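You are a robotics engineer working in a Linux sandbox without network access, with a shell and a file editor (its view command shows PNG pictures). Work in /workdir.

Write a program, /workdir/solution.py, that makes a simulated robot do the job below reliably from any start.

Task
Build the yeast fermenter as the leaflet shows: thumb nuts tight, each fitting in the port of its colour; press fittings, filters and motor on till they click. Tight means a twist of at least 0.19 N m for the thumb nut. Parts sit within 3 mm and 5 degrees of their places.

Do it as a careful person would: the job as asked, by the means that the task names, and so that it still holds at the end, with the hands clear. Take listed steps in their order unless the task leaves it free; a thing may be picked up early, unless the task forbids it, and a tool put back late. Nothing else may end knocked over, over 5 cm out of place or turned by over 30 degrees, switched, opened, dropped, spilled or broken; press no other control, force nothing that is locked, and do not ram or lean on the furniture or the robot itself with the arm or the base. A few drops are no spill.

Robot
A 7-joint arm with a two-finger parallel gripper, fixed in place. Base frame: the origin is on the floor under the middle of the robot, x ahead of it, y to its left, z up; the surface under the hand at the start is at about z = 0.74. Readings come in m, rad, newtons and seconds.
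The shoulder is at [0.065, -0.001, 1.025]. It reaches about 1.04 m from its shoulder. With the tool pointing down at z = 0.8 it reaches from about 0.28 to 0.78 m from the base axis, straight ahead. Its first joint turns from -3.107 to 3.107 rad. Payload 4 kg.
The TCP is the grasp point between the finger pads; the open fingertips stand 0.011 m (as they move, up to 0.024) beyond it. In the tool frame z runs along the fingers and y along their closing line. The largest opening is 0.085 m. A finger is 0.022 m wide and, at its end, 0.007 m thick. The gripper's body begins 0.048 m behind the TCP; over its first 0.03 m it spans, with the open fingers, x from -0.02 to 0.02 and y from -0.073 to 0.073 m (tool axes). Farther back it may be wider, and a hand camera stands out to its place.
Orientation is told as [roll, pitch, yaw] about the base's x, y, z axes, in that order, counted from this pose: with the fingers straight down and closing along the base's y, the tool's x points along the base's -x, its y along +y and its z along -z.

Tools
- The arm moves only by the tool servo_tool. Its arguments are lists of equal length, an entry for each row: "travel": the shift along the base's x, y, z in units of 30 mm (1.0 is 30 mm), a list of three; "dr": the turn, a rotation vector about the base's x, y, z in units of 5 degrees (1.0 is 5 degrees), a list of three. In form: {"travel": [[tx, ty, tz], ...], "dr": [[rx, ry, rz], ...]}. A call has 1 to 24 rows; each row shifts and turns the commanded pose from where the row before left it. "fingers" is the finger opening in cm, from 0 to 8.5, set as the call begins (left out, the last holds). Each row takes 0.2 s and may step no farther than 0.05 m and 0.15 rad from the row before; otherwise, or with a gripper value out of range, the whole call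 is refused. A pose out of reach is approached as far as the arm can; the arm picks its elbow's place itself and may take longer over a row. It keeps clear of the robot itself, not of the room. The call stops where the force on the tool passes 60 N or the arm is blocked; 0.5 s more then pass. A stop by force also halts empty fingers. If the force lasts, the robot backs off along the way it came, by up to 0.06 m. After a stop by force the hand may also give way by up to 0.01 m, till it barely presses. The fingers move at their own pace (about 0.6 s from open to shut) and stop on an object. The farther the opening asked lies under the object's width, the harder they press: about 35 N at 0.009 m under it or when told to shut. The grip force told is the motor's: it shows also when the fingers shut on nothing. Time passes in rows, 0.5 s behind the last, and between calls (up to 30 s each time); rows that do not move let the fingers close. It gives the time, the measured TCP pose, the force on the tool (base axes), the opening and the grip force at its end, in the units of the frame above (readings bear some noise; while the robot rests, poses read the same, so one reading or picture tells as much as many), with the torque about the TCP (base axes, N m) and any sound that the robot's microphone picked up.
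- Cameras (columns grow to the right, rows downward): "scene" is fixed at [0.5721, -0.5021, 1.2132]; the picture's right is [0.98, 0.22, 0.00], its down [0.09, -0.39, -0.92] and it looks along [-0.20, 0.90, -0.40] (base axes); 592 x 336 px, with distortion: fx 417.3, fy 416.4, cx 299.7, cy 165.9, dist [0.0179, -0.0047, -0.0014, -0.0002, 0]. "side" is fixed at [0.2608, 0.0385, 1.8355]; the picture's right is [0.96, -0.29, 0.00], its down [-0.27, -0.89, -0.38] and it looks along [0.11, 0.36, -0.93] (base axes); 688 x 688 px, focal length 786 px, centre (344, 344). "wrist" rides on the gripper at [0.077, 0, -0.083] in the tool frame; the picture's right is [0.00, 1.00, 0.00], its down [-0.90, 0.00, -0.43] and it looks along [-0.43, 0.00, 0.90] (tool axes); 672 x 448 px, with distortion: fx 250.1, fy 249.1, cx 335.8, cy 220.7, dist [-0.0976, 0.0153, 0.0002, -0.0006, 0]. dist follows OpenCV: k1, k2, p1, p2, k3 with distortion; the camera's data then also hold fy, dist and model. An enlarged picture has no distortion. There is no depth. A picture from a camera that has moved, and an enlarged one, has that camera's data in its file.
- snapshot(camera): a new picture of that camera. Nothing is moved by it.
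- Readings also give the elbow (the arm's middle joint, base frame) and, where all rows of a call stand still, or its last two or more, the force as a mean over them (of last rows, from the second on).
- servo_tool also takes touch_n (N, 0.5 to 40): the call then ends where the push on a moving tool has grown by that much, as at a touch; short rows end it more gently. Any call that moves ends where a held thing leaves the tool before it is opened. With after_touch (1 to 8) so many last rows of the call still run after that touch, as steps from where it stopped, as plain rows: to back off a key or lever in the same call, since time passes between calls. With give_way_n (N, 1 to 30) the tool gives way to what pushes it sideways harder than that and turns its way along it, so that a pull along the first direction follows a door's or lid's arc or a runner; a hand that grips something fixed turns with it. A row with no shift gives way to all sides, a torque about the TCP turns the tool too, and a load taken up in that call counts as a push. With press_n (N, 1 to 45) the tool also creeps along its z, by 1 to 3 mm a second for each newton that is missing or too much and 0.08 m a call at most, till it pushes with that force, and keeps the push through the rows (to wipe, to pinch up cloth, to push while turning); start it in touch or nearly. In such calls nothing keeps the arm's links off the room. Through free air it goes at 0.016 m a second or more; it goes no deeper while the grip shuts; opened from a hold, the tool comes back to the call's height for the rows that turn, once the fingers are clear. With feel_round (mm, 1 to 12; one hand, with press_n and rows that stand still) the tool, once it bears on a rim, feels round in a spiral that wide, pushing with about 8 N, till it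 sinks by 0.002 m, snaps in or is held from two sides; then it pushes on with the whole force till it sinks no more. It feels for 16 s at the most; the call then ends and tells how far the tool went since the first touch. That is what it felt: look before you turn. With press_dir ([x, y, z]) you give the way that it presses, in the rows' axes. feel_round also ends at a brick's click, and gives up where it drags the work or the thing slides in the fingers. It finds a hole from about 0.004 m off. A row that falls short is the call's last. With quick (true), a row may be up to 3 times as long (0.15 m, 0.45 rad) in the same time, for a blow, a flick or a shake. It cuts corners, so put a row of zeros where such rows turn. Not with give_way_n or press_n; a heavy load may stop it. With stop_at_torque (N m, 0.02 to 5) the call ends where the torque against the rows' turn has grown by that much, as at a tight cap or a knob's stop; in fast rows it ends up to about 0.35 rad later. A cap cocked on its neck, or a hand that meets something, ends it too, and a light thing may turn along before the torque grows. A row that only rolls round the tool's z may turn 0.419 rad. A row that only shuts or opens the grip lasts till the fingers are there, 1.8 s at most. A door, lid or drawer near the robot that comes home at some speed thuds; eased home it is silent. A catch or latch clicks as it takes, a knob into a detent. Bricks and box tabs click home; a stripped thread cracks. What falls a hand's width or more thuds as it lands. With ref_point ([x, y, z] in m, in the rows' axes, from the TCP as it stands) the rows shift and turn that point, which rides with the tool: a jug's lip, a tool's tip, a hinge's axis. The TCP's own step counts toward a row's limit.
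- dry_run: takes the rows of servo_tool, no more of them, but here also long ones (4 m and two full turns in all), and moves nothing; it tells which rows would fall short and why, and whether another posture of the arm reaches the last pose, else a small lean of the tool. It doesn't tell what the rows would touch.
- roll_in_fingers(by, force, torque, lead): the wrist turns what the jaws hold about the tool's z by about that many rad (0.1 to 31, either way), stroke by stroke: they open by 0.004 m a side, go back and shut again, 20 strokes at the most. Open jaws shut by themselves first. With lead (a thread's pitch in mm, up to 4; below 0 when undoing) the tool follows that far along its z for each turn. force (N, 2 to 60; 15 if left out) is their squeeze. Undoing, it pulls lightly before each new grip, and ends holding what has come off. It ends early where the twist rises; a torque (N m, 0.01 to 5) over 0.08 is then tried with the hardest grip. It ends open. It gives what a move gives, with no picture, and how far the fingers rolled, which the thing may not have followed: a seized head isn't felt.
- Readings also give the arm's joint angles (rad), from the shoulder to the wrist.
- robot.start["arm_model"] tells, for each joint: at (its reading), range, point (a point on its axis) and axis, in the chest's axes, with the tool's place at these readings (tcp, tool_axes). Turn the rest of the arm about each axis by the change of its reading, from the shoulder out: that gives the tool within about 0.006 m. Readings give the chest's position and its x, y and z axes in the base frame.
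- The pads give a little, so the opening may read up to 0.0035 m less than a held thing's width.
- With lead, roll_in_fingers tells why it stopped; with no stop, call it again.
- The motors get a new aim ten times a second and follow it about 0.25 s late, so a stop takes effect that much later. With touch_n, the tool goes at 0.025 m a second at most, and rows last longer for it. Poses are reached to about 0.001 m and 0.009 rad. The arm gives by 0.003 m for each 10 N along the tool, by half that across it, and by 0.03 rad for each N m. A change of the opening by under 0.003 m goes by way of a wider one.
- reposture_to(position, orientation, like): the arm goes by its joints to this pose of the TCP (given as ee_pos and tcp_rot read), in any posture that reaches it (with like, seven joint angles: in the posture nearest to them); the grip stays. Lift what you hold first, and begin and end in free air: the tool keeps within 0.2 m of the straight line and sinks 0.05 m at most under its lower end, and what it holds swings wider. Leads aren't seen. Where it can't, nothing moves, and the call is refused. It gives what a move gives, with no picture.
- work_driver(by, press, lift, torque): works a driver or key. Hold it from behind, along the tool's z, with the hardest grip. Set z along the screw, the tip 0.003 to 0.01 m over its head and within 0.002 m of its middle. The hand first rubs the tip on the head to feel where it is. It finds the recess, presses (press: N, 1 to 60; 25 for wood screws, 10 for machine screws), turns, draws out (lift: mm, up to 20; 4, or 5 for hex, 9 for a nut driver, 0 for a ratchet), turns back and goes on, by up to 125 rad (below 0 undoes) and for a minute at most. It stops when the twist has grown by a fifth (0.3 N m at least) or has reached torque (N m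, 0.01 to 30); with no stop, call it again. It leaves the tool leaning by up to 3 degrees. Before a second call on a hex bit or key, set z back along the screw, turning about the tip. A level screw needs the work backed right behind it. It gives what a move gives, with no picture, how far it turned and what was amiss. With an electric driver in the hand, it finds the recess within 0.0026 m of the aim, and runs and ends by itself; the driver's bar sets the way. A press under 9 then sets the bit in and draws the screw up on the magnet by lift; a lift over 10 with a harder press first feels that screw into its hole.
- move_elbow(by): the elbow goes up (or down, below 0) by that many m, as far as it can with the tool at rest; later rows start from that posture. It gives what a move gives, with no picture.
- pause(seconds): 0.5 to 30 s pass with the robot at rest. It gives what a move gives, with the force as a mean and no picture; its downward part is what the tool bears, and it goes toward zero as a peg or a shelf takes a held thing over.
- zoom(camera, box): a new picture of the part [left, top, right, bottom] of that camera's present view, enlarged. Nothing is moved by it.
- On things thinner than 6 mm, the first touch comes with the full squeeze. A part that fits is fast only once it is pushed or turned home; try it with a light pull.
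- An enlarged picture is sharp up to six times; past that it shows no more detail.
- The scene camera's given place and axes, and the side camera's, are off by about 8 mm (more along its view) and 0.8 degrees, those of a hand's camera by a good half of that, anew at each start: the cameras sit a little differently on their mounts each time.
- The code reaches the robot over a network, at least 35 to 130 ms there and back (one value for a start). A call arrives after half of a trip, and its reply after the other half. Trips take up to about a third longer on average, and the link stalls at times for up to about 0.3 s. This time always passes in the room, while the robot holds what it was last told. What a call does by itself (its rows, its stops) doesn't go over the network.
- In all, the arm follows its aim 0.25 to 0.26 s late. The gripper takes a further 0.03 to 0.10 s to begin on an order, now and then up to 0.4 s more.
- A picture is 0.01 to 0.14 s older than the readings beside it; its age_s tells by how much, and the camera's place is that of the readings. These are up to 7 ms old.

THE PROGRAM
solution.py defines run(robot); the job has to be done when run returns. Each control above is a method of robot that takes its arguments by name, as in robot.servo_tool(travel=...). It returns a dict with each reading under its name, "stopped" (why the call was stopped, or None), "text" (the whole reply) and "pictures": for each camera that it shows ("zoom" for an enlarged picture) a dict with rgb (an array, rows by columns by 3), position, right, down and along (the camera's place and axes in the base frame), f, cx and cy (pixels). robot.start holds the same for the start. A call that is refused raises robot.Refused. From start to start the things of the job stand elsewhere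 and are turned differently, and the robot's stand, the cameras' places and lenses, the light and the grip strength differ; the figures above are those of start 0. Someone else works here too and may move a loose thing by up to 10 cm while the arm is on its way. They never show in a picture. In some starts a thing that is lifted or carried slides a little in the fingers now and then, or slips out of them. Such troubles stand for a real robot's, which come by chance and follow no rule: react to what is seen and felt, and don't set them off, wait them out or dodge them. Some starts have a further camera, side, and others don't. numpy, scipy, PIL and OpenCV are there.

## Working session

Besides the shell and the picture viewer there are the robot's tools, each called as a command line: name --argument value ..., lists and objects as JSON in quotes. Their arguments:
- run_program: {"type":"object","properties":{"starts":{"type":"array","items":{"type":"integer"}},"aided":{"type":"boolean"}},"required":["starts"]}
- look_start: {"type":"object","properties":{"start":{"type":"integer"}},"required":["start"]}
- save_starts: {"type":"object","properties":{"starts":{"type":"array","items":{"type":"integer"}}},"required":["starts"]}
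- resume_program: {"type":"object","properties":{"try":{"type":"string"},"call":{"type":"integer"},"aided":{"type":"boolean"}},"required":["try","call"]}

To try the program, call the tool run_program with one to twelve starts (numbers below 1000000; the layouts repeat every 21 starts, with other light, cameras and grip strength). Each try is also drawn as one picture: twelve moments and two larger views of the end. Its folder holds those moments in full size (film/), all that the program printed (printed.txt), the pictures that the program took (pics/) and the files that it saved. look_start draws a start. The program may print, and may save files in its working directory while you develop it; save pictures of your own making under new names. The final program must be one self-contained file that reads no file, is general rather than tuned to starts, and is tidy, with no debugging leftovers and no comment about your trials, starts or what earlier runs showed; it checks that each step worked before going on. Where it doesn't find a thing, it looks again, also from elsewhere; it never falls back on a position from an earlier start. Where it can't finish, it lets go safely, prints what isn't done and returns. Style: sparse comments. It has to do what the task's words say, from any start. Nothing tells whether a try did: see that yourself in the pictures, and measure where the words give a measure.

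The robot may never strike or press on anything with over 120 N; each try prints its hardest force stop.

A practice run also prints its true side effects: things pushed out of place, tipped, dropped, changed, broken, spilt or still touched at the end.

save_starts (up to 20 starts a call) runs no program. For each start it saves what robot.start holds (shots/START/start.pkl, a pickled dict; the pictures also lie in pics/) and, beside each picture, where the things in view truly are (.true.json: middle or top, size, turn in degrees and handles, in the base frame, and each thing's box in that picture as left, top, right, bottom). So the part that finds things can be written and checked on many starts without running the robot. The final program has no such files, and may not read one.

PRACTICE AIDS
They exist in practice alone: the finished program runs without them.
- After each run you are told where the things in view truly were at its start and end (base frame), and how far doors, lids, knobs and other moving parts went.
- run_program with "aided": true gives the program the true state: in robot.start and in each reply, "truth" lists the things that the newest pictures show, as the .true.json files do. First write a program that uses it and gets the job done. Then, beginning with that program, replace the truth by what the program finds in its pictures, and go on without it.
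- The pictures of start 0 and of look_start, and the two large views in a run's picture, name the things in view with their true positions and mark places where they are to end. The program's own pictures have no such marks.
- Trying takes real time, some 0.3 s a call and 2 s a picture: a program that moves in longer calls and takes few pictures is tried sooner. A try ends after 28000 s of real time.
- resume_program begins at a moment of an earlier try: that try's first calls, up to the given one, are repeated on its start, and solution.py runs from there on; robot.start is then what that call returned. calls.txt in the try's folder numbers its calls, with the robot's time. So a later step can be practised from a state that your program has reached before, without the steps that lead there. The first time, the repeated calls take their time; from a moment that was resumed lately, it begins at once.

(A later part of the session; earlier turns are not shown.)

```bash
cd /workdir; cat src/d_arm.py; cat src/e_search.py
```

```text
# ---------------------------------------------------------------- the arm

SHOULDER = np.array([60.0, 0.0, 1025.0])
UPPER_ARM, FOREARM, WRIST = 420.8, 314.4, 309.5


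def wrist_roll(hand):
    """About what the last joint reads at this pose."""
    return wrap(np.pi + hand.yaw - bearing(hand.p - SHOULDER))


def reach_margin(hand):
    """How far the pose lies inside the arm's reach."""
    out = hand.p - WRIST * hand.R[:, 2] - SHOULDER
    length = np.linalg.norm(out)
    bend = np.arccos(np.clip((length ** 2 + FOREARM ** 2 - UPPER_ARM ** 2) / (2 * length * FOREARM), -1, 1))
    forearm = polar(1.0, bearing(out)) * np.cos(slope := np.arcsin(out[2] / length) - bend) + UP * np.sin(slope)
    flex = np.arccos(np.clip(forearm @ hand.R[:, 2], -1, 1))
    return min(UPPER_ARM + FOREARM - 8 - length, length - 255, 200 * (2.0 - flex))


@lru_cache(maxsize=4)
def hand_cloud(opening):
    """Points on the outside of the hand, in tool axes."""
    tip, half = fingertips(opening), opening / 2
    finger = [(11, half, tip - 36), (11, half, tip), (11, half + 7, tip), (11, half + 13.5, tip - 8),
              (11, half + 14, tip - 30), (19, half + 16, tip - 38), (14, half + 34, tip - 42),
              (14, 64 + 0.13 * opening, -62), (14, 64 + 0.13 * opening, -85)]
    knuckle = [(19, half + 1, tip - 38), (19, 13, -48), (20, 0, -48), (38, 0, -78)]
    points = [straight(np.multiply(a, [sx, sy, 1.0]), np.multiply(b, [sx, sy, 1.0]) + 1e-3, 7)[0]
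              for chain in (finger, knuckle) for a, b in zip(chain, chain[1:]) for sx in (-1, 0, 1) for sy in (-1, 1)]
    points += [np.multiply(finger[1:3], [sx, sy, 1]) for sx in (-1, 1) for sy in (-1, 1)]
    around = np.arange(24) * np.pi / 12
    points += [polar(r, around, z) for r, z in ((40, -80), (44, -110), (47, -150), (48, -200), (48, -260))]
    points += [np.array([(x, y, z) for x in np.linspace(45, 100, 7) for y in np.linspace(-20, 20, 5) for z in (-66, -110)])]
    return np.concatenate(points)


def beside(points, obstacles):
    """How far each point lies beside and above each upright capsule (x1, y1, x2, y2, radius, top)."""
    o = np.array(obstacles).reshape(-1, 6)
    run = o[:, 2:4] - o[:, :2]

    def side(points):
        q = points[:, None, :2] - o[:, :2]
        t = np.clip((q * run).sum(-1) / ((run * run).sum(-1) + 1e-9), 0, 1)
        return np.linalg.norm(q - t[..., None] * run, axis=-1) - o[:, 4]

    middle = points.mean(0)
    near = side(middle[None])[0] < np.hypot(*(points - middle)[:, :2].T).max() + 30
    near &= o[:, 5] > points[:, 2].min() - 30
    o, run = o[near], run[near]
    return side(points), points[:, 2:] - o[:, 5]


def clearance(points, obstacles):
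    side, above = beside(points, obstacles)
    apart = np.where((side > 0) & (above > 0), np.hypot(side, above), np.maximum(side, above))
    return apart.min(initial=30.0)


def strain(hand, opening, obstacles, lift):
    """What speaks against a pose of the hand: its reach, the wrist's angle, and the room round it and its way in."""
    roll, margin = abs(wrist_roll(hand)), min(reach_margin(hand), reach_margin(hand.raised(lift)))
    if margin < 0 or roll > 2.75:
        return np.inf
    points = hand(np.concatenate([hand_cloud(opening), hand_cloud(opening)[::3] - 45 * UP]))
    room = min(clearance(points, obstacles), 20)
    if room < 0.5 or points[:, 2].min() < BENCH + 0.5:
        return np.inf
    return 0.6 * max(15 - margin, 0) + 5 * roll + 60 * max(roll - 2.1, 0) + 1.2 * (20 - room) + 25 * max(4 - room, 0)


def rise_needed(points, obstacles, margin):
    side, above = beside(points, obstacles)
    return margin - np.min(above[side < 20], initial=points[:, 2].min() - BENCH)


def paced(corners, step):
    """Rows along a chain of poses, with a gentle start and stop."""
    pairs = list(zip(corners, corners[1:]))
    turns = [twist(b.R @ a.R.T) for a, b in pairs]
    costs = [max(np.linalg.norm(b.p - a.p) / step, np.linalg.norm(w) / 0.14, 1e-6) for (a, b), w in zip(pairs, turns)]
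    marks = np.concatenate([[0], np.cumsum(costs)])
    if marks[-1] < 0.01:
        return []
    shares = np.ones(int(np.ceil(marks[-1])) + 1)
    shares[[0, -1]] = 0.5
    poses = []
    for mark in np.cumsum(shares) / shares.sum() * marks[-1]:
        k = min(np.searchsorted(marks, mark), len(pairs)) - 1
        (a, b), s = pairs[k], (mark - marks[k]) / costs[k]
        poses.append(Pose(a.p + (b.p - a.p) * s, spin(turns[k] * s) @ a.R))
    return poses


class Arm:
    def __init__(self, robot):
        self.robot, self.reply = robot, robot.start
        self.aim = self.hand
        self.mount = CAMERA
        self.lens = Lens(robot.start["pictures"]["wrist"])
        self.heard = ""

    @property
    def hand(self):
        R = Rotation.from_euler("xyz", self.reply["tcp_rot"]).as_matrix() @ FINGERS_DOWN
        return Pose(np.array(self.reply["ee_pos"]) * 1000, R)

    @property
    def opening(self):
        return self.reply["grip_width"] * 1000

    @property
    def force(self):
        return np.array(self.reply.get("mean force", self.reply["force"]))

    def call(self, control, **arguments):
        try:
            self.reply = getattr(self.robot, control)(**arguments)
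        except self.robot.Refused as refusal:
            raise Trouble(f"{control} was refused: {refusal}") from None
        self.heard += self.reply["text"]
        return self.reply

    def follow(self, poses, opening=None, **options):
        """Moves through the poses, one to a row; tells why it stopped short, if it did."""
        if opening is not None:
            options["fingers"] = float(np.clip(opening, 0, 85)) / 10
        for first in range(0, len(poses), 24):
            chain = [self.aim, *poses[first:first + 24]]
            self.call("servo_tool", **options,
                      travel=[((b.p - a.p) / 30).tolist() for a, b in zip(chain, chain[1:])],
                      dr=[(twist(b.R @ a.R.T) / np.radians(5)).tolist() for a, b in zip(chain, chain[1:])])
            hand, self.aim = self.hand, chain[-1]
            if (self.reply["stopped"] or "press_n" in options or abs(hand.p - self.aim.p).max() > 3
                    or abs(twist(hand.R @ self.aim.R.T)).max() > 0.03):
                self.aim = hand
            if self.reply["stopped"]:
                break
        return self.reply["stopped"]

    def line(self, goal, step=40.0, rest=0, **options):
        start = self.aim
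        shift, rotation = goal.p - start.p, twist(goal.R @ start.R.T)
        rows = int(max(1, np.ceil(np.linalg.norm(shift) / step), np.ceil(np.linalg.norm(rotation) / 0.12)))
        poses = [Pose(start.p + shift * k / rows, spin(rotation * k / rows) @ start.R) for k in range(1, rows + 1)]
        return self.follow(poses + [goal] * rest, **options)

    def fingers(self, opening):
        self.follow([self.aim], opening)

    def settle_at(self, goal, tolerance):
        """Goes to the goal and takes out what the arm misses it by, sideways."""
        if self.aim.p[2] - goal.p[2] > 25:
            self.descend(self.aim.p[2] - goal.p[2] - 15, 8)
        self.line(goal, 20, rest=2)
        for _ in range(4):
            miss = (goal.p - self.hand.p) * [1, 1, 0]
            if abs(miss).max() < tolerance:
                break
            self.line(self.aim.shifted(0.7 * miss), rest=2)

    def descend(self, depth, touch, way=-UP):
        """Straight on, slowly at both ends, till the hand touches; tells if it did."""
        slow = np.arange(0.0, 12.0, 2.0)
        depths = np.unique(np.clip(np.concatenate([slow + 2, np.arange(12, depth - 10, 30), depth - slow]), 0, depth))
        return self.follow([self.aim.shifted(d * way) for d in depths], touch_n=touch)

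    def way(self, goal, heights):
        """Poses across to the goal at these heights, turning the way that the wrist allows."""
        start = self.aim
        roll = self.reply["joint angles"][6]
        roll += wrap(wrist_roll(start) - roll)
        swing = wrap(bearing(goal.p - SHOULDER) - bearing(start.p - SHOULDER))
        yaw = wrist_roll(goal) - roll + swing
        leans = [turn(-pose.yaw) @ pose.R for pose in (start, goal)]
        tipping = twist(leans[1] @ leans[0].T)
        poses = []
        for s, z in zip(np.linspace(0, 1, len(heights)), heights):
            p = start.p + (goal.p - start.p) * s
            pose = Pose([*p[:2], z], turn(start.yaw + yaw * s) @ spin(tipping * s) @ leans[0])
            outward = polar(2.0, bearing(p - SHOULDER)) * (1 if gap(p, SHOULDER) < 400 else -1)
            for _ in range(80):
                if reach_margin(pose) < 0:
                    pose = pose.shifted(outward)
            poses.append(pose)
        return poses

    def travel(self, goal, body, obstacles, laden, opening):
        """Takes the body (points in tool axes) over the obstacles; a load goes calmly and no higher than it must."""
        heights = np.linspace(self.aim.p[2], goal.p[2], 31)
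        if laden:
            heights[:] = heights.min()
        for _ in range(4):
            way = self.way(goal, heights)
            rises = np.array([rise_needed(pose(body), obstacles, 12 if laden else 18) for pose in way])
            if rises.max() < 0.5:
                break
            needed = maximum_filter1d((heights + rises) * (rises > 0), 3 if laden else 61)
            heights = np.maximum(heights, needed)
        heights = np.minimum(np.maximum.accumulate(heights), np.maximum.accumulate(heights[::-1])[::-1])
        way = self.way(goal, heights)
        if laden:
            up, on = [], paced([self.aim, *way, goal], 22)
        else:
            up, on = paced([self.aim, way[0]], 44), paced(way, 44) + paced([way[-1], goal], 44)
        if (up and self.follow(up)) or self.follow(on + [goal] * 3, opening):
            raise Trouble(f"the arm stopped on its way: {self.reply['stopped']}")
        if abs(self.reply["joint angles"][2]) > 0.6:
            self.call("move_elbow", by=0.3)
            self.aim = self.hand
            self.line(goal, rest=3)

    def reposture(self, goals):
        """Goes to the first goal that it can, with the elbow up and the wrist in the middle of its range."""
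        for goal in goals:
            like = [float(bearing(goal.p - SHOULDER)), 0.3, 0.0, 1.4, 0.0, 1.3, float(wrist_roll(goal))]
            orientation = Rotation.from_matrix(goal.R @ FINGERS_DOWN).as_euler("xyz")
            with suppress(Trouble):
                self.call("reposture_to", position=(goal.p / 1000).tolist(), orientation=orientation.tolist(), like=like)
                self.aim = self.hand
                return

    def view_of(self, points):
        """A wrist picture, enlarged to show just these points."""
        pixels = self.lens.project((self.hand @ self.mount).inv()(points))
        low, high = np.clip(pixels.min(0), 0, self.lens.size), np.clip(pixels.max(0), 0, self.lens.size)
        return self.view((low + high) / 2 / self.lens.size, np.clip(((high - low) / self.lens.size).max(), 1 / 6, 1))

    def view(self, middle=(0.5, 0.5), share=1.0):
        if share > 0.95:
            picture = self.robot.snapshot(camera="wrist")["pictures"]["wrist"]
        else:
            middle = np.clip(middle, share / 2, 1 - share / 2)
            box = np.concatenate([(middle + side * share / 2) * self.lens.size for side in (-1, 1)])
            picture = self.robot.zoom(camera="wrist", box=box.round().astype(int).tolist())["pictures"]["zoom"]
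        return View(picture, Pose(self.hand.p, camera_axes(picture) @ CAMERA.R.T), self.mount, self.opening)


# ---------------------------------------------------------------- finding things

HUES = dict(red=(3, 11), orange=(24, 10), yellow=(47, 12), green=(132, 26), blue=(218, 22))
BENCH_COLOUR = np.float32([86, 104, 88])


def ramp(value, low, high):
    return np.clip((value - low) / (high - low), 0, 1)


def greenness(rgb):
    return 1 - (rgb[..., 0] + rgb[..., 2]) / (2 * rgb[..., 1] + 1)


def white_balance(views):
    """Gains that bring the bench to its usual colour."""
    pixels = np.concatenate([view.rgb[::8, ::8].reshape(-1, 3) for view in views]).astype(np.float32)
    bench = pixels[(greenness(pixels) > 0.08) & (pixels[:, 1] > 45)]
    return BENCH_COLOUR / np.median(bench, 0) if len(bench) > 100 else np.ones(3, np.float32)


def likeness(rgb, colour):
    """From 0 to 1, how well balanced pixels match a named colour."""
    hue, saturation, value = cv2.split(cv2.cvtColor(rgb, cv2.COLOR_RGB2HSV))
    if colour == "black":
        return ramp(value, 90, 70) * ramp(value * saturation, 26, 16)
    if colour == "bench":
        return ramp(greenness(rgb), 0.09, 0.13) * ramp(greenness(rgb), 0.34, 0.28) * ramp(value, 45, 60)
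    if colour == "white":
        return ramp(value, 65, 95) * ramp(saturation, 0.28, 0.2) * ramp(greenness(rgb), 0.08, 0.05)
    middle, spread = HUES[colour]
    off = 180 - abs(abs(hue - middle) - 180)
    return ramp(off, spread + 4, spread - 2) * ramp(saturation, 0.27, 0.38) * ramp(value, 30, 45)


def colour_matches(views, points, colour, gains):
    """The mean likeness at each point, over the views that show it."""
    shown = np.array([view.shows(points) for view in views])
    matches = [likeness(sample(smoothed(view), view.project(points)[None]) * gains, colour)[0] for view in views]
    return (shown * matches).sum(0) / np.maximum(shown.sum(0), 1)


def matched(image, kernel):
    return fftconvolve(image, kernel, "same")


class Look(NamedTuple):
    """What marks a standing thing from above: rims (radius, height), and a face (colour, inner, outer, height)."""
    rims: tuple
    face: tuple = ()


class Map:
    """Pictures laid flat on level planes over a square of the bench."""
    CELL, BLOCK = 1.25, 8

    def __init__(self, views, middle, reach, gains):
        self.views, self.gains = views, gains
        blocks = int(np.ceil(reach / self.CELL / self.BLOCK))
        steps = (np.arange(2 * blocks) - blocks + 0.5) * self.BLOCK * self.CELL
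        self.points = np.stack(np.broadcast_arrays(middle[0] + steps, middle[1] + steps[:, None], 0.0), -1)
        self.corner = self.points[0, 0] - np.array([1, 1, 0]) * (self.BLOCK - 1) / 2 * self.CELL
        self.size = 2 * blocks * self.BLOCK

    def layer(self, z, feature, depth):
        """The mean of a feature of the pictures, as they show the plane at this height."""
        total, count = np.zeros((depth, self.size, self.size), np.float32), np.full((self.size, self.size), 0.25, np.float32)
        points = self.points + z * UP
        for view in self.views:
            shown = view.shows(points).astype(np.uint8)
            x, y, w, h = cv2.boundingRect(shown)
            if min(w, h) < 2:
                continue
            pixels = cv2.resize(view.project(points[y:y + h, x:x + w]).astype(np.float32), (w * self.BLOCK, h * self.BLOCK))
            weight = cv2.resize(np.pad(np.float32(shown[y:y + h, x:x + w]), 1), None, fx=self.BLOCK, fy=self.BLOCK)
            weight = ramp(weight[self.BLOCK:-self.BLOCK, self.BLOCK:-self.BLOCK], 0.7, 1.0)
            flat = cv2.GaussianBlur(cv2.transform(np.float32(sample(view.rgb, pixels)), np.diag(self.gains)), (0, 0), 0.8)
            area = np.s_[..., y * self.BLOCK:(y + h) * self.BLOCK, x * self.BLOCK:(x + w) * self.BLOCK]
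            total[area] += weight * np.array(cv2.split(feature(flat)))
            count[area] += weight
        return total / count

    def colour(self, z, colour):
        return self.layer(z, lambda flat: likeness(flat, colour), 1)[0]

    def point(self, cell, z):
        return self.corner + [cell[0] * self.CELL, cell[1] * self.CELL, z]

    def around(self, radius):
        steps = np.arange(-int(radius / self.CELL), int(radius / self.CELL) + 1, dtype=np.float32) * self.CELL
        return np.hypot(steps, steps[:, None]), np.arctan2(steps[:, None], steps)

    @lru_cache(maxsize=2)
    def scores(self, look, z, blur):
        score = 0.0
        for height in {height for _, height in look.rims}:
            directions = self.layer(z + height, lambda flat: edge_directions(flat, 2.0), 2)
            radii = [radius for radius, level in look.rims if level == height]
            out, angle = self.around(max(radii) + 3 * blur)
            bands = [np.exp(-0.5 * ((out - radius) / blur) ** 2) for radius in radii]
            band = sum(band / band.sum() for band in bands) / len(look.rims)
            score += matched(directions[0], band * np.cos(2 * angle)) + matched(directions[1], band * np.sin(2 * angle))
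        if look.face:
            colour, inner, outer, height = look.face
            out = self.around(outer)[0]
            face = np.float32((out >= inner) & (out <= outer))
            score *= matched(self.colour(z + height, colour), face / face.sum())
        return score

    @cached_property
    def bare(self):
        return np.uint8(cv2.blur(self.colour(BENCH, "bench"), (5, 5)) > 0.6)

    @cached_property
    def bench(self):
        cells = cv2.findNonZero(cv2.morphologyEx(self.bare, cv2.MORPH_OPEN, np.ones((15, 15), np.uint8)))
        return np.ones_like(self.bare) if cells is None else cv2.fillConvexPoly(0 * self.bare, cv2.convexHull(cells), 1)

    def peaks(self, score, least, apart, count, z=BENCH):
        score, found = np.float32(score * self.bench), []
        while len(found) < count and score.max() > least:
            cell = cv2.minMaxLoc(score)[3]
            found.append(self.point(cell, z))
            cv2.circle(score, cell, int(apart / self.CELL), -1, -1)
        return found

    def candidates(self, look, z, taken, blur):
        """The likeliest places for a thing standing at this height, away from the taken (point, radius) spots."""
        score = self.scores(look, z, blur) * self.bench
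        for point, radius in taken:
            cv2.circle(score, np.round((point - self.corner)[:2] / self.CELL).astype(int), int(radius / self.CELL), -1, -1)
        return self.peaks(score, max(0.06, 0.45 * score.max()), max(8, look.rims[0][0] / 2), 6, z)

    def changes(self, earlier):
        """Where something lies that an earlier map of the same square does not show."""
        now, then = (cv2.merge(list(chart.layer(BENCH + 8, lambda flat: flat, 3))) for chart in (self, earlier))
        near = np.ones((3, 3), np.uint8)
        change = (np.maximum(now - cv2.dilate(then, near), cv2.erode(then, near) - now) / (now + then + 20)).max(-1)
        return ramp(change, 0.04, 0.1) * (1 - likeness(now, "bench")) * (np.minimum(now, then).max(-1) > 5) * self.bench

    def newcomers(self, earlier, model):
        """The places where a change could be this model."""
        disc = np.exp(-(self.around(0.7 * model.size)[0] / (0.5 * model.size)) ** 4)
        area = matched(self.changes(earlier), disc) * self.CELL ** 2
        return self.peaks(area, 4 * model.size, 0.35 * model.size + 12, 40)

    @cached_property
    def room(self):
        return cv2.distanceTransform(self.bare, cv2.DIST_L2, 5) * self.CELL

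    def room_round(self, points):
        return sample(self.room, (points - self.corner)[None, :, :2] / self.CELL).min()

    def clearings(self, radius):
        """Places well within reach where the bench is bare that far round."""
        out = np.linalg.norm((self.points - SHOULDER)[..., :2], axis=-1)
        return self.peaks(self.room * (abs(cv2.resize(out, self.room.shape) - 480) < 160), radius, 50, 18)

    def card(self, base):
        """Capsules over the leaflet, which leans back from the front edge of the largest pale patch behind the base."""
        pale = cv2.blur(self.colour(BENCH, "white"), (17, 17)) > 0.5
        patches = cv2.findContours(pale.astype(np.uint8), cv2.RETR_EXTERNAL, cv2.CHAIN_APPROX_SIMPLE)[0]
        middles = [base.inv()(self.point(patch[:, 0].mean(0), BENCH)) for patch in patches]
        patches = [patch for patch, (x, y, _) in zip(patches, middles) if y > 140 and x < 0.4 * y]
        if not patches:
            return []
        hull = cv2.approxPolyDP(cv2.convexHull(max(patches, key=cv2.contourArea)), 8, True)[:, 0]
        corners = np.array([self.point(cell, 0.0) for cell in hull])
        a, b = max(zip(corners, np.roll(corners, -1, 0)), key=lambda edge: (edge[1] - edge[0]) @ base.R[:, 0])
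        back = np.cross(UP, unit(b - a))
        return [(*(a + d * back)[:2], *(b + d * back)[:2], 10, BENCH + min(2.1 * (d + 10), 290)) for d in range(8, 170, 18)]
```

```bash
cd /workdir; sed -n 1,380p src/f_job.py
```

```text
# ---------------------------------------------------------------- the parts

TRAY_TOP, BLOCK_TOP, RACK_TOP = 8.0, 32.0, 122.0
STEEPEST, SLANT = np.radians([61, 47])
FLOOR = Model(solid((200, -200), (200, 0)))


class Part:
    """A loose part. The fingertips reach down to `floor` on it and close across `width`, `off` from its axis.

    It rests at one of the heights `rests` over the bench, in a stand whose top is at `stand`; `stem` goes into a port.
    Its shape repeats after a turn by `period`, or is round. Loose on the bench it leans by one of `leans` degrees.
    """

    def __init__(self, name, model, look, width, floor, pad=10.0, off=0.0, play=12.0, period=0.0,
                 rests=(0.0,), stand=0.0, trust=0.55, leans=(0, 90), stem=0.0):
        self.name, self.model, self.look, self.period, self.trust = name, model, look, period, trust
        self.width, self.floor, self.pad, self.off, self.opening = width, floor, pad, off, width + play
        self.rests, self.stand, self.leans, self.stem = rests, stand, np.radians(leans), stem
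        self.pose, self.sunk, self.placed = None, 0.0, False

    def sunk_at(self, point):
        return max(BENCH + self.stand - point[2], 0.0) if point[2] > BENCH + 2 else 0.0

    def rest(self, pose, sunk=0.0, placed=False):
        self.pose, self.sunk, self.placed = pose, sunk, placed

    def evened(self, pose):
        """The measured pose, rid of what is only noise."""
        model, R = self.model, pose.R
        if not self.period:
            R = leaning(pose)
        if pose.lean < 0.03 + 0.8 / model.radius:
            R = turn(pose.yaw)
        lowest = model.lowest(pose)
        return model.resting(np.array([*pose(model.middle)[:2], lowest if lowest > BENCH + 3 else BENCH]), R)

    def alike(self):
        """Its pose and, if it has fallen over and both its ends are the same, that pose end for end."""
        ends = (0, np.pi) if self.model in (CAGE, SPACER, IMPELLER) and self.pose.lean > 0.5 else (0,)
        return [self.pose.turned(end * self.pose.R[:, 1], self.pose(self.model.middle)) for end in ends]

    def grip(self, pose, yaw, slant, side=1, higher=0.0):
        """A pose of the hand round the part, with yaw and slant in the part's own axes."""
        R, tips = hand_axes(yaw, slant), fingertips(self.width)
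        height = self.floor + higher + self.pad * abs(np.cos(slant)) + 11 * abs(np.sin(slant))
        hand = pose @ Pose(height * UP + side * self.off * R[:, 1] - (tips - self.pad) * R[:, 2], R)
        lowest = hand([0, 0, tips])[2] - abs(hand.R[2, :2]) @ [11, self.width / 2 + 7]
        return hand.raised(max(self.model.lowest(pose) + 1.5 - lowest, 0))

    def grips(self):
        """Poses of the hand, each with a cost that grows with its tilt and its slant against the part."""
        yaws = np.arange(24) * np.pi / 12
        if self.model in (IMPELLER, PLATE):
            yaws = (self.model is IMPELLER) * np.pi / 2 + np.arange(6) * np.pi / 3
        elif self.model is CAGE:
            yaws = np.add.outer(np.arange(4) * np.pi / 2, np.radians([28, 45, 62])).ravel()
        slants = np.radians([0, 5, 10, 18, 26, 34, 42, 50, 60, 75, 90, 105, 120, 135, 150, 165, 180])
        slants = np.union1d(slants, -slants)
        sides, shifts = (1, -1) if self.off else (1,), (0, 8) if self.model is PLUG else (0,)
        for pose, slant, yaw, side, higher in product(self.alike(), slants, yaws, sides, shifts):
            if abs(abs(slant) - pose.lean) > STEEPEST or (self.off and abs(slant) > 1):
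                continue
            hand = self.grip(pose, yaw, slant, side, higher)
            tilt, askew = np.pi - hand.lean, abs(hand.R[2, 1])
            if tilt < STEEPEST and askew < (0.5 if self.period or self.off else 0.15):
                yield hand, 60 * abs(slant) + 20 * tilt + 150 * askew + 3 * higher + 100 * (abs(slant) > SLANT)

    def depth_in(self, hand):
        """How far the part stands back between the fingers."""
        return fingertips(self.width) - hand.inv()(self.bounds(self.pose, 0))[:, 2].min()

    def capsules(self):
        ends = [(self.pose(at), self.pose(at + z * UP), r) for at, r, z in self.model.posts]
        return [capsule(a, b, r, max(a[2], b[2]) + r * np.sin(self.pose.lean)) for a, b, r in ends]

    def hiding(self, pose, sunk):
        return [(FLOOR, pose.raised(sunk - 0.5))] if sunk else []

    def bounds(self, pose, margin, sunk=0.0):
        around = np.arange(16) * np.pi / 8
        heights = np.linspace(sunk - margin / 2, self.model.height + margin / 2, 4)
        return pose(polar(self.model.radius + margin, around, heights[:, None]).reshape(-1, 3))


def kit():
    """The parts, in the order in which they are best told apart."""
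    def probe(colour, model):
        return Part(colour + " probe", model, Look(((9.1, 134),), (colour, 0, 8, 134)), 18, 106, 12,
                    rests=(22,), stand=RACK_TOP, leans=(88,), stem=100)

    def air_filter(colour):
        return Part(colour + " filter", FILTER, Look(((15, 28.7),), (colour, 6, 13, 30)), 30, 11,
                    rests=(TRAY_TOP, 0), leans=(0, 27, 90, 139))

    def impeller(name):
        return Part(name, IMPELLER, Look(((17.5, 8), (8.6, 14), (4.5, 14)), ("white", 10, 16, 8)), 48, 2.5, 6,
                    play=14, period=np.pi / 3, rests=(TRAY_TOP, 0))

    def nut(name):
        return Part(name, NUT, Look(((13, 17), (3.2, 17)), ("black", 0, 11, 17)), 25.5, 4, 7,
                    play=16, trust=0.45, leans=(0, 52, 90, 180))

    parts = [
        Part("base", BASE, Look(((90, 21), (60.5, 22), (55.3, 22)), ("white", 65, 85, 22)), 0, 0, period=2 * np.pi, trust=0.45),
        Part("head plate", PLATE, Look(((66, 8), (15, 28)), ("white", 52, 64, 8)), 30, 12, 9, play=9,
             period=2 * np.pi, leans=(0,)),
        Part("gasket", GASKET, Look(((64.7, 12), (55.5, 12)), ("red", 57, 63, 12)), 9.5, 6.5, 3, 60, 18,
             trust=0.3, leans=(0,)),
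        Part("cage", CAGE, Look(((54.5, 95.5), (51.5, 95.5), (54.5, 15.5))), 3, 86, 5, 53, 18, np.pi / 2, trust=0.45),
        Part("glass", GLASS, Look(((60, 120), (60, 0))), 4, 95, 12, 58, 16, trust=0.3),
        Part("motor", MOTOR, Look(((20, 73), (5.8, 81)), ("black", 8, 17, 75)), 40, 48, 13, trust=0.45),
        probe("yellow", THIN_PROBE), probe("green", PROBE), probe("red", PROBE),
        Part("sparger", SPARGER, Look(((9.1, 144),), ("blue", 5, 8, 144)), 18, 116, 12,
             rests=(12,), stand=RACK_TOP, leans=(88,), stem=110),
        air_filter("orange"), air_filter("blue"), impeller("lower impeller"), impeller("upper impeller"),
        Part("plug", PLUG, Look(((9.3, 42),), ("white", 0, 8, 42)), 18, 25,
             rests=(10, 0), stand=BLOCK_TOP, leans=(0, 90, 180), stem=22),
        Part("spacer", SPACER, Look(((8, 28), (4.5, 28)), ("white", 5, 7.5, 28)), 16, 5, play=16, rests=(TRAY_TOP, 0)),
        Part("condenser", CONDENSER, Look(((11, 73), (4, 81))), 22, 46, 12,
             rests=(10,), stand=BLOCK_TOP, leans=(90,), stem=22),
        Part("shaft", SHAFT, Look(((7, 34), (4, 131))), 8, 105, 15, play=22,
             rests=(4,), stand=BLOCK_TOP, leans=(92,)),
        nut("nut 1"), nut("nut 2"), nut("nut 3")]
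    return {part.name: part for part in parts}


def capsule(a, b, radius, top):
    return (a[0], a[1], b[0], b[1], radius, top)


def row_under(points, beyond, radius, top):
    if len(points) < 2:
        return []
    a, b = max(product(points, points), key=lambda ends: gap(*ends))
    return [capsule(a - beyond * unit(b - a), b + beyond * unit(b - a), radius, BENCH + top)]


def rack_under(parts):
    points = [part.pose.p for part in parts if part.pose and part.sunk]
    return row_under(points, 22, 18, RACK_TOP) + row_under(points, -15, 46, 6)


def tray_under(parts):
    points = [part.pose.p for part in parts if part.pose and part.pose.p[2] > BENCH + 4]
    return row_under(points, 0, 34, TRAY_TOP - 1) + [capsule(point, point, 3.5, BENCH + 22) for point in points]


def block_under(parts):
    """The parts are given in the order of the block's holes."""
    holes = {hole: part.pose.p for hole, part in enumerate(parts) if part.pose and part.sunk}
    if len(holes) < 2:
        return []
    pitch, first = np.polyfit(list(holes), list(holes.values()), 1)
    return [capsule(first - 0.2 * pitch, first + 2.2 * pitch, 27, BENCH + BLOCK_TOP)]


# ---------------------------------------------------------------- looking and moving

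class Bench:
    """Knows where the things are, and moves the hand among them."""

    def __init__(self, robot):
        self.arm = Arm(robot)
        self.parts = kit()
        self.base, self.glass, self.plate = (self.parts[name] for name in ("base", "glass", "head plate"))
        self.stands, self.gains = [], None
        self.middle, self.first_map, self.last_map = None, None, None
        self.held, self.in_hand = None, None

    def obstacles(self, but=None):
        parts = [part for part in self.parts.values() if part.pose and part not in (but, self.held)]
        return self.stands + [piece for part in parts if not (part.placed and part.off) for piece in part.capsules()]

    def travel(self, goal, opening=None):
        body, obstacles = hand_cloud(max(self.arm.opening, opening or 0))[::2], self.obstacles()
        if self.held:
            body = np.concatenate([body, self.held.bounds(self.in_hand, 0)])
        else:
            # The empty hand passes loose things at a height that also clears them if they have been moved.
            loose = [part for part in self.parts.values() if part.pose and not (part.placed or part.sunk or part is self.base)]
            obstacles += [(*piece[:4], piece[4] + 100, piece[5]) for part in loose for piece in part.capsules()]
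        self.arm.travel(goal, body, obstacles, bool(self.held), opening)

    def choose(self, candidates, opening, but=None, lift=30.0):
        """The best of (hand pose, extra cost), or None."""
        obstacles, best, least = self.obstacles(but), None, np.inf
        for hand, cost in sorted(candidates, key=lambda candidate: candidate[1]):
            if cost < least and (total := cost + strain(hand, opening, obstacles, lift)) < least:
                best, least = hand, total
        return best

    def look_round(self, points, back, rolls=(-1.3, 0.0, 1.3)):
        """Views of the points from several sides, with the hand at least that far back from their middle."""
        middle, views = points.mean(0), []
        for roll in rolls:
            hands = [(Pose(middle, hand_axes(bearing(middle - SHOULDER) + np.pi, tilt) @ turn(-roll)).backed(back + more),
                      60 * abs(tilt) + 0.3 * more) for tilt in (-0.3, 0, 0.3, 0.6, 0.8) for more in (0, 50, 100, 160)]
            if hand := self.choose(hands, round(self.arm.opening), lift=0):
                self.travel(hand)
                views.append(self.arm.view_of(points))
        return views

    def camera_at(self, azimuth, radius, height, tilt):
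        R = hand_axes(azimuth + np.pi, np.radians(tilt))
        return Pose(SHOULDER * [1, 1, 0] + polar(radius, azimuth, BENCH + height) - R @ CAMERA.p, R)

    def scan(self, *place):
        """Pictures of all that shows ahead of the fingers."""
        self.travel(self.camera_at(*place), None if self.held else 85)
        return [self.arm.view((across, 0.29), 0.5) for across in (0.29, 0.71)]

    def survey(self, shift=0.0):
        middle = bearing(self.middle - SHOULDER) + shift
        far = [(middle + np.radians(side), 500, 400, 27) for side in (-39, -13, 13, 39)]
        near = [(middle + np.radians(side), 430, 390, 0) for side in (42, 14, -14, -42)]
        return [view for place in far + near for view in self.scan(*place)]

    def facing(self, part, views, pose):
        """The pose, turned about the part's own axis as suits the views."""
        if part is self.plate:
            yaws = np.radians(np.arange(0, 360, 4))
            rims = polar(8.5, np.arange(6) * np.pi / 3)
            matches = [colour_matches(views, pose(np.concatenate([(PORTS[colour] + rims) @ turn(-yaw) for yaw in yaws])),
                                      colour, self.gains) for colour in HUES]
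            return pose @ Pose(R=turn(yaws[np.sum(matches, 0).reshape(len(yaws), -1).sum(1).argmax()]))
        changes = grid((2, 2), (2, 2), None, None, None, (0.1, 0.033))
        sectors = np.arange(0, part.period - 0.01, np.pi / 15)
        scores = [Freedom(pose @ Pose(R=turn(yaw)), np.zeros(6), pose.R).scores(views, part.model, changes, 1.2) for yaw in sectors]
        _, best = max(((s.max(), yaw + changes[s.argmax(), 5]) for s, yaw in zip(scores, sectors)), default=(0, 0))
        return pose @ Pose(R=turn(best))

    def tint(self, part, views, pose):
        """How well the part's face has its colour."""
        if not part.look.face:
            return 1.0
        colour, inner, outer, z = part.look.face
        points = pose(polar(0.25 * inner + 0.75 * outer, np.arange(16) * np.pi / 8, z - 3 * np.sin(pose.lean)))
        shown = np.any([view.shows(points) for view in views], 0)
        return colour_matches(views, points, colour, self.gains)[shown].mean() if shown.any() else 0.5

    def merit(self, part, views, pose, share):
        """Above 1 where the part is surely there."""
        return share * (0.4 + 0.6 * self.tint(part, views, pose)) / part.trust

    def examine(self, part, views, point, slack):
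        """The merit and pose of the part, standing about at the point."""
        sunk = part.sunk_at(point)
        views = best_views(views, part.bounds(Pose(point), 0, sunk), 1 if slack > 5 else 3)
        if not views:
            return 0.0, None
        pose = self.facing(part, views, Pose(point))
        freedom = Freedom(pose, [slack, slack, slack if slack > 5 else 0.3, 0, 0, 0.1 if part.period else 0])
        changes = grid((slack, slack / 4), (slack, slack / 4), None, None, None, (0.06, 0.03) if part.period else None)
        pose, share = fit(views, part.model, freedom, changes, slack / 5, part.hiding(pose, sunk), 1)
        return self.merit(part, views, pose, share), Pose([*pose.p[:2], point[2]], pose.R)

    def identify(self, part, view, point, reach):
        """The likeliest (merit, pose) of a part that has come to rest in any way near the point."""
        model, found = part.model, []
        step = np.clip(max(model.size / 30, reach / 18), 1.5, 4)
        for lean in part.leans:
            lying, trials = np.sin(lean) > 0.1, []
            changes = grid((reach, step), (reach, step), None, None, None, (0.13, 1.5 * step / model.size) if lying else None)
            for yaw in np.arange(24 if lying else 1) * np.pi / 12:
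                pose = model.resting(point, turn(yaw) @ spin([0, lean, 0]))
                freedom = Freedom(pose, np.zeros(6), pivot=pose(model.middle))
                scores = freedom.scores([view], model, changes, step / 2)
                trials.append((scores.max(), freedom.at(changes[scores.argmax()])))
            for _, pose in sorted(trials, key=lambda trial: -trial[0])[:4]:
                freedom = Freedom(self.facing(part, [view], pose), [3, 3, 4, 0.05, 0.05, 0.1], pivot=pose(model.middle))
                pose, share = fit([view], model, freedom, grid((3, 1), (3, 1), (6, 6), None, None, (0.06, 0.02)), 0.8, tries=1)
                found.append((self.merit(part, [view], pose, share), pose))
        return sorted(found, key=lambda entry: -entry[0])[:4]

    def find(self, part, chart, slack=3.0):
        """Looks for the part all over the map; tells if it is there."""
        taken = [(other.pose.p, other.model.radius * (0.8 if other is self.plate else 1) + 0.5 * part.model.radius)
                 for other in self.parts.values() if other.pose and other is not part and other is not self.held]
        points = (point for z in part.rests for point in chart.candidates(part.look, BENCH + z, taken, slack / 3))
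        best, most = None, 0.8
        for point in points:
            merit, pose = self.examine(part, chart.views, point, slack)
            if merit > most:
                best, most = pose, merit
            if most > 1.2:
                break
        if best:
            part.rest(best, part.sunk_at(best.p))
        return bool(best)

    def find_base(self):
        start = bearing(self.arm.hand.p - SHOULDER)
        self.arm.reposture([self.camera_at(start + side, radius, 490, 8) for side in (0, 0.2, -0.2) for radius in (500, 540)])
        for side in np.radians([0, 40, -40, 80, -80]):
            views = self.scan(start + side, 500, 490, 8)
            self.gains = white_balance(views)
            if self.find(self.base, Map(views, polar(500, start + side), 560, self.gains), 8.0):
                self.middle = self.base.pose.p + polar(20, bearing(self.base.pose.p - SHOULDER))
                return
        raise Trouble("the base is nowhere to be seen")

    def calibrate(self):
        """Finds the camera's true place on the hand by looking at the head plate from all round."""
        pose, views = self.plate.pose, []
        for roll, x, y, z in ((0, 0, 0, 110), (1.6, 0, 0, 110), (0.8, 0, 170, 205), (-0.8, 0, -170, 205),
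                              (-1.6, 0, 0, 110), (0, -60, 0, 205)):
            R = hand_axes(bearing(pose.p - SHOULDER) + np.pi + roll)
            self.travel(Pose(pose.p + R @ [x, y, 0] + z * UP, R), 40)
            views.append(self.arm.view_of(self.plate.bounds(pose, 15)))
        mount, pose, share = calibrate(views, PLATE, pose, self.arm.mount)
        if share > 0.65:
            self.arm.mount = mount
            self.plate.rest(Pose([*pose.p[:2], BENCH], pose.R))
        return share > 0.65

    def chart(self, views):
        for view in views:
            view.mount(self.arm.mount)
        self.gains = white_balance(views)
        self.last_map = Map(views, self.middle, 600, self.gains)
        self.first_map = self.first_map or self.last_map
        return self.last_map

    def take_stock(self):
        self.find_base()
        for shift in (0.0, 0.2, -0.2):
            views = self.survey(shift)
            if self.find(self.plate, self.chart(views), 8.0) and self.calibrate():
                break
        else:
            raise Trouble("the head plate could not be measured")
        self.chart(self.first_map.views)
        for shift in (0.2, -0.2, None):
            chart = self.chart(views)
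            for part in self.parts.values():
                if part.pose is None or part is self.base:
                    self.find(part, chart)
            if all(part.pose for part in self.parts.values()) or shift is None:
                break
            views = self.survey(shift)
        for stand, names in ((rack_under, ("red probe", "green probe", "yellow probe", "sparger")),
                             (tray_under, ("lower impeller", "upper impeller", "spacer", "orange filter", "blue filter")),
                             (block_under, ("shaft", "condenser", "plug"))):
            self.stands += stand([self.parts[name] for name in names])
        self.measure_base()
        self.stands += chart.card(self.base.pose)

    def measure_base(self):
        base = self.base
        views = self.look_round(base.bounds(base.pose, 6), 135)
        changes = grid((4, 1), (4, 1), None, None, None, (0.06, 0.03))
        turns = [Freedom(base.pose @ Pose(R=turn(yaw)), [3, 3, 0.3, 0, 0, 0.05]) for yaw in np.radians([0, 115, -115, 130, -130])]
        pose, share = max((fit(views, BASE, freedom, changes, tries=1) for freedom in turns), key=lambda found: found[1])
        if share < base.trust:
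            raise Trouble("the base could not be measured")
        base.pose = Pose([*pose.p[:2], BENCH], pose.R)

    def measure(self, part, reach, rise=0.0, all_round=False):
        """The pose of a part that is within reach of where it is thought to be, or None."""
        bounds = part.bounds(part.pose, max(reach, rise) + 3, part.sunk)
        views = self.look_round(bounds, 110) if all_round else [self.arm.view_of(bounds)]
        spread, hiding = [reach, reach, rise, 0, 0, 0.2 if part.period else 0], part.hiding(part.pose, part.sunk)
        changes = grid((reach, 1), (reach, 1), (rise, 1), None, None, (0.06, 0.03) if part.period else None)
        pose, share = fit(views, part.model, Freedom(part.pose, spread), changes, hiding=hiding)
        if views and part.model.lines:
            pose, share = fit(views, part.model, Freedom(self.facing(part, views, pose), spread), hiding=hiding)
        return pose if share and self.merit(part, views, pose, share) > 0.9 else None

    def is_free(self, part, pose):
        """Tells if the part could lie at the pose, in view of the other things."""
        side, above = beside(part.bounds(pose, -0.3 * part.model.radius), self.obstacles(part))
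        return part.model.lowest(pose) > BENCH - 5 and ((side < 0) & (above < 0)).any(1).mean() < 0.4

    def inspect(self, part, point, reach):
        """Looks for the part near the point from three sides; tells if it is there."""
        model, extent = part.model, reach + part.model.size / 2
        ring = point + polar(extent, np.arange(16) * np.pi / 8)
        views, best, most = self.look_round(np.concatenate([ring, ring + 1.5 * model.radius * UP]), 70 + extent), None, 1.1
        changes = grid(None, (42, 3), None, (0.3, 0.05), None, (0.3, 0.05))
```

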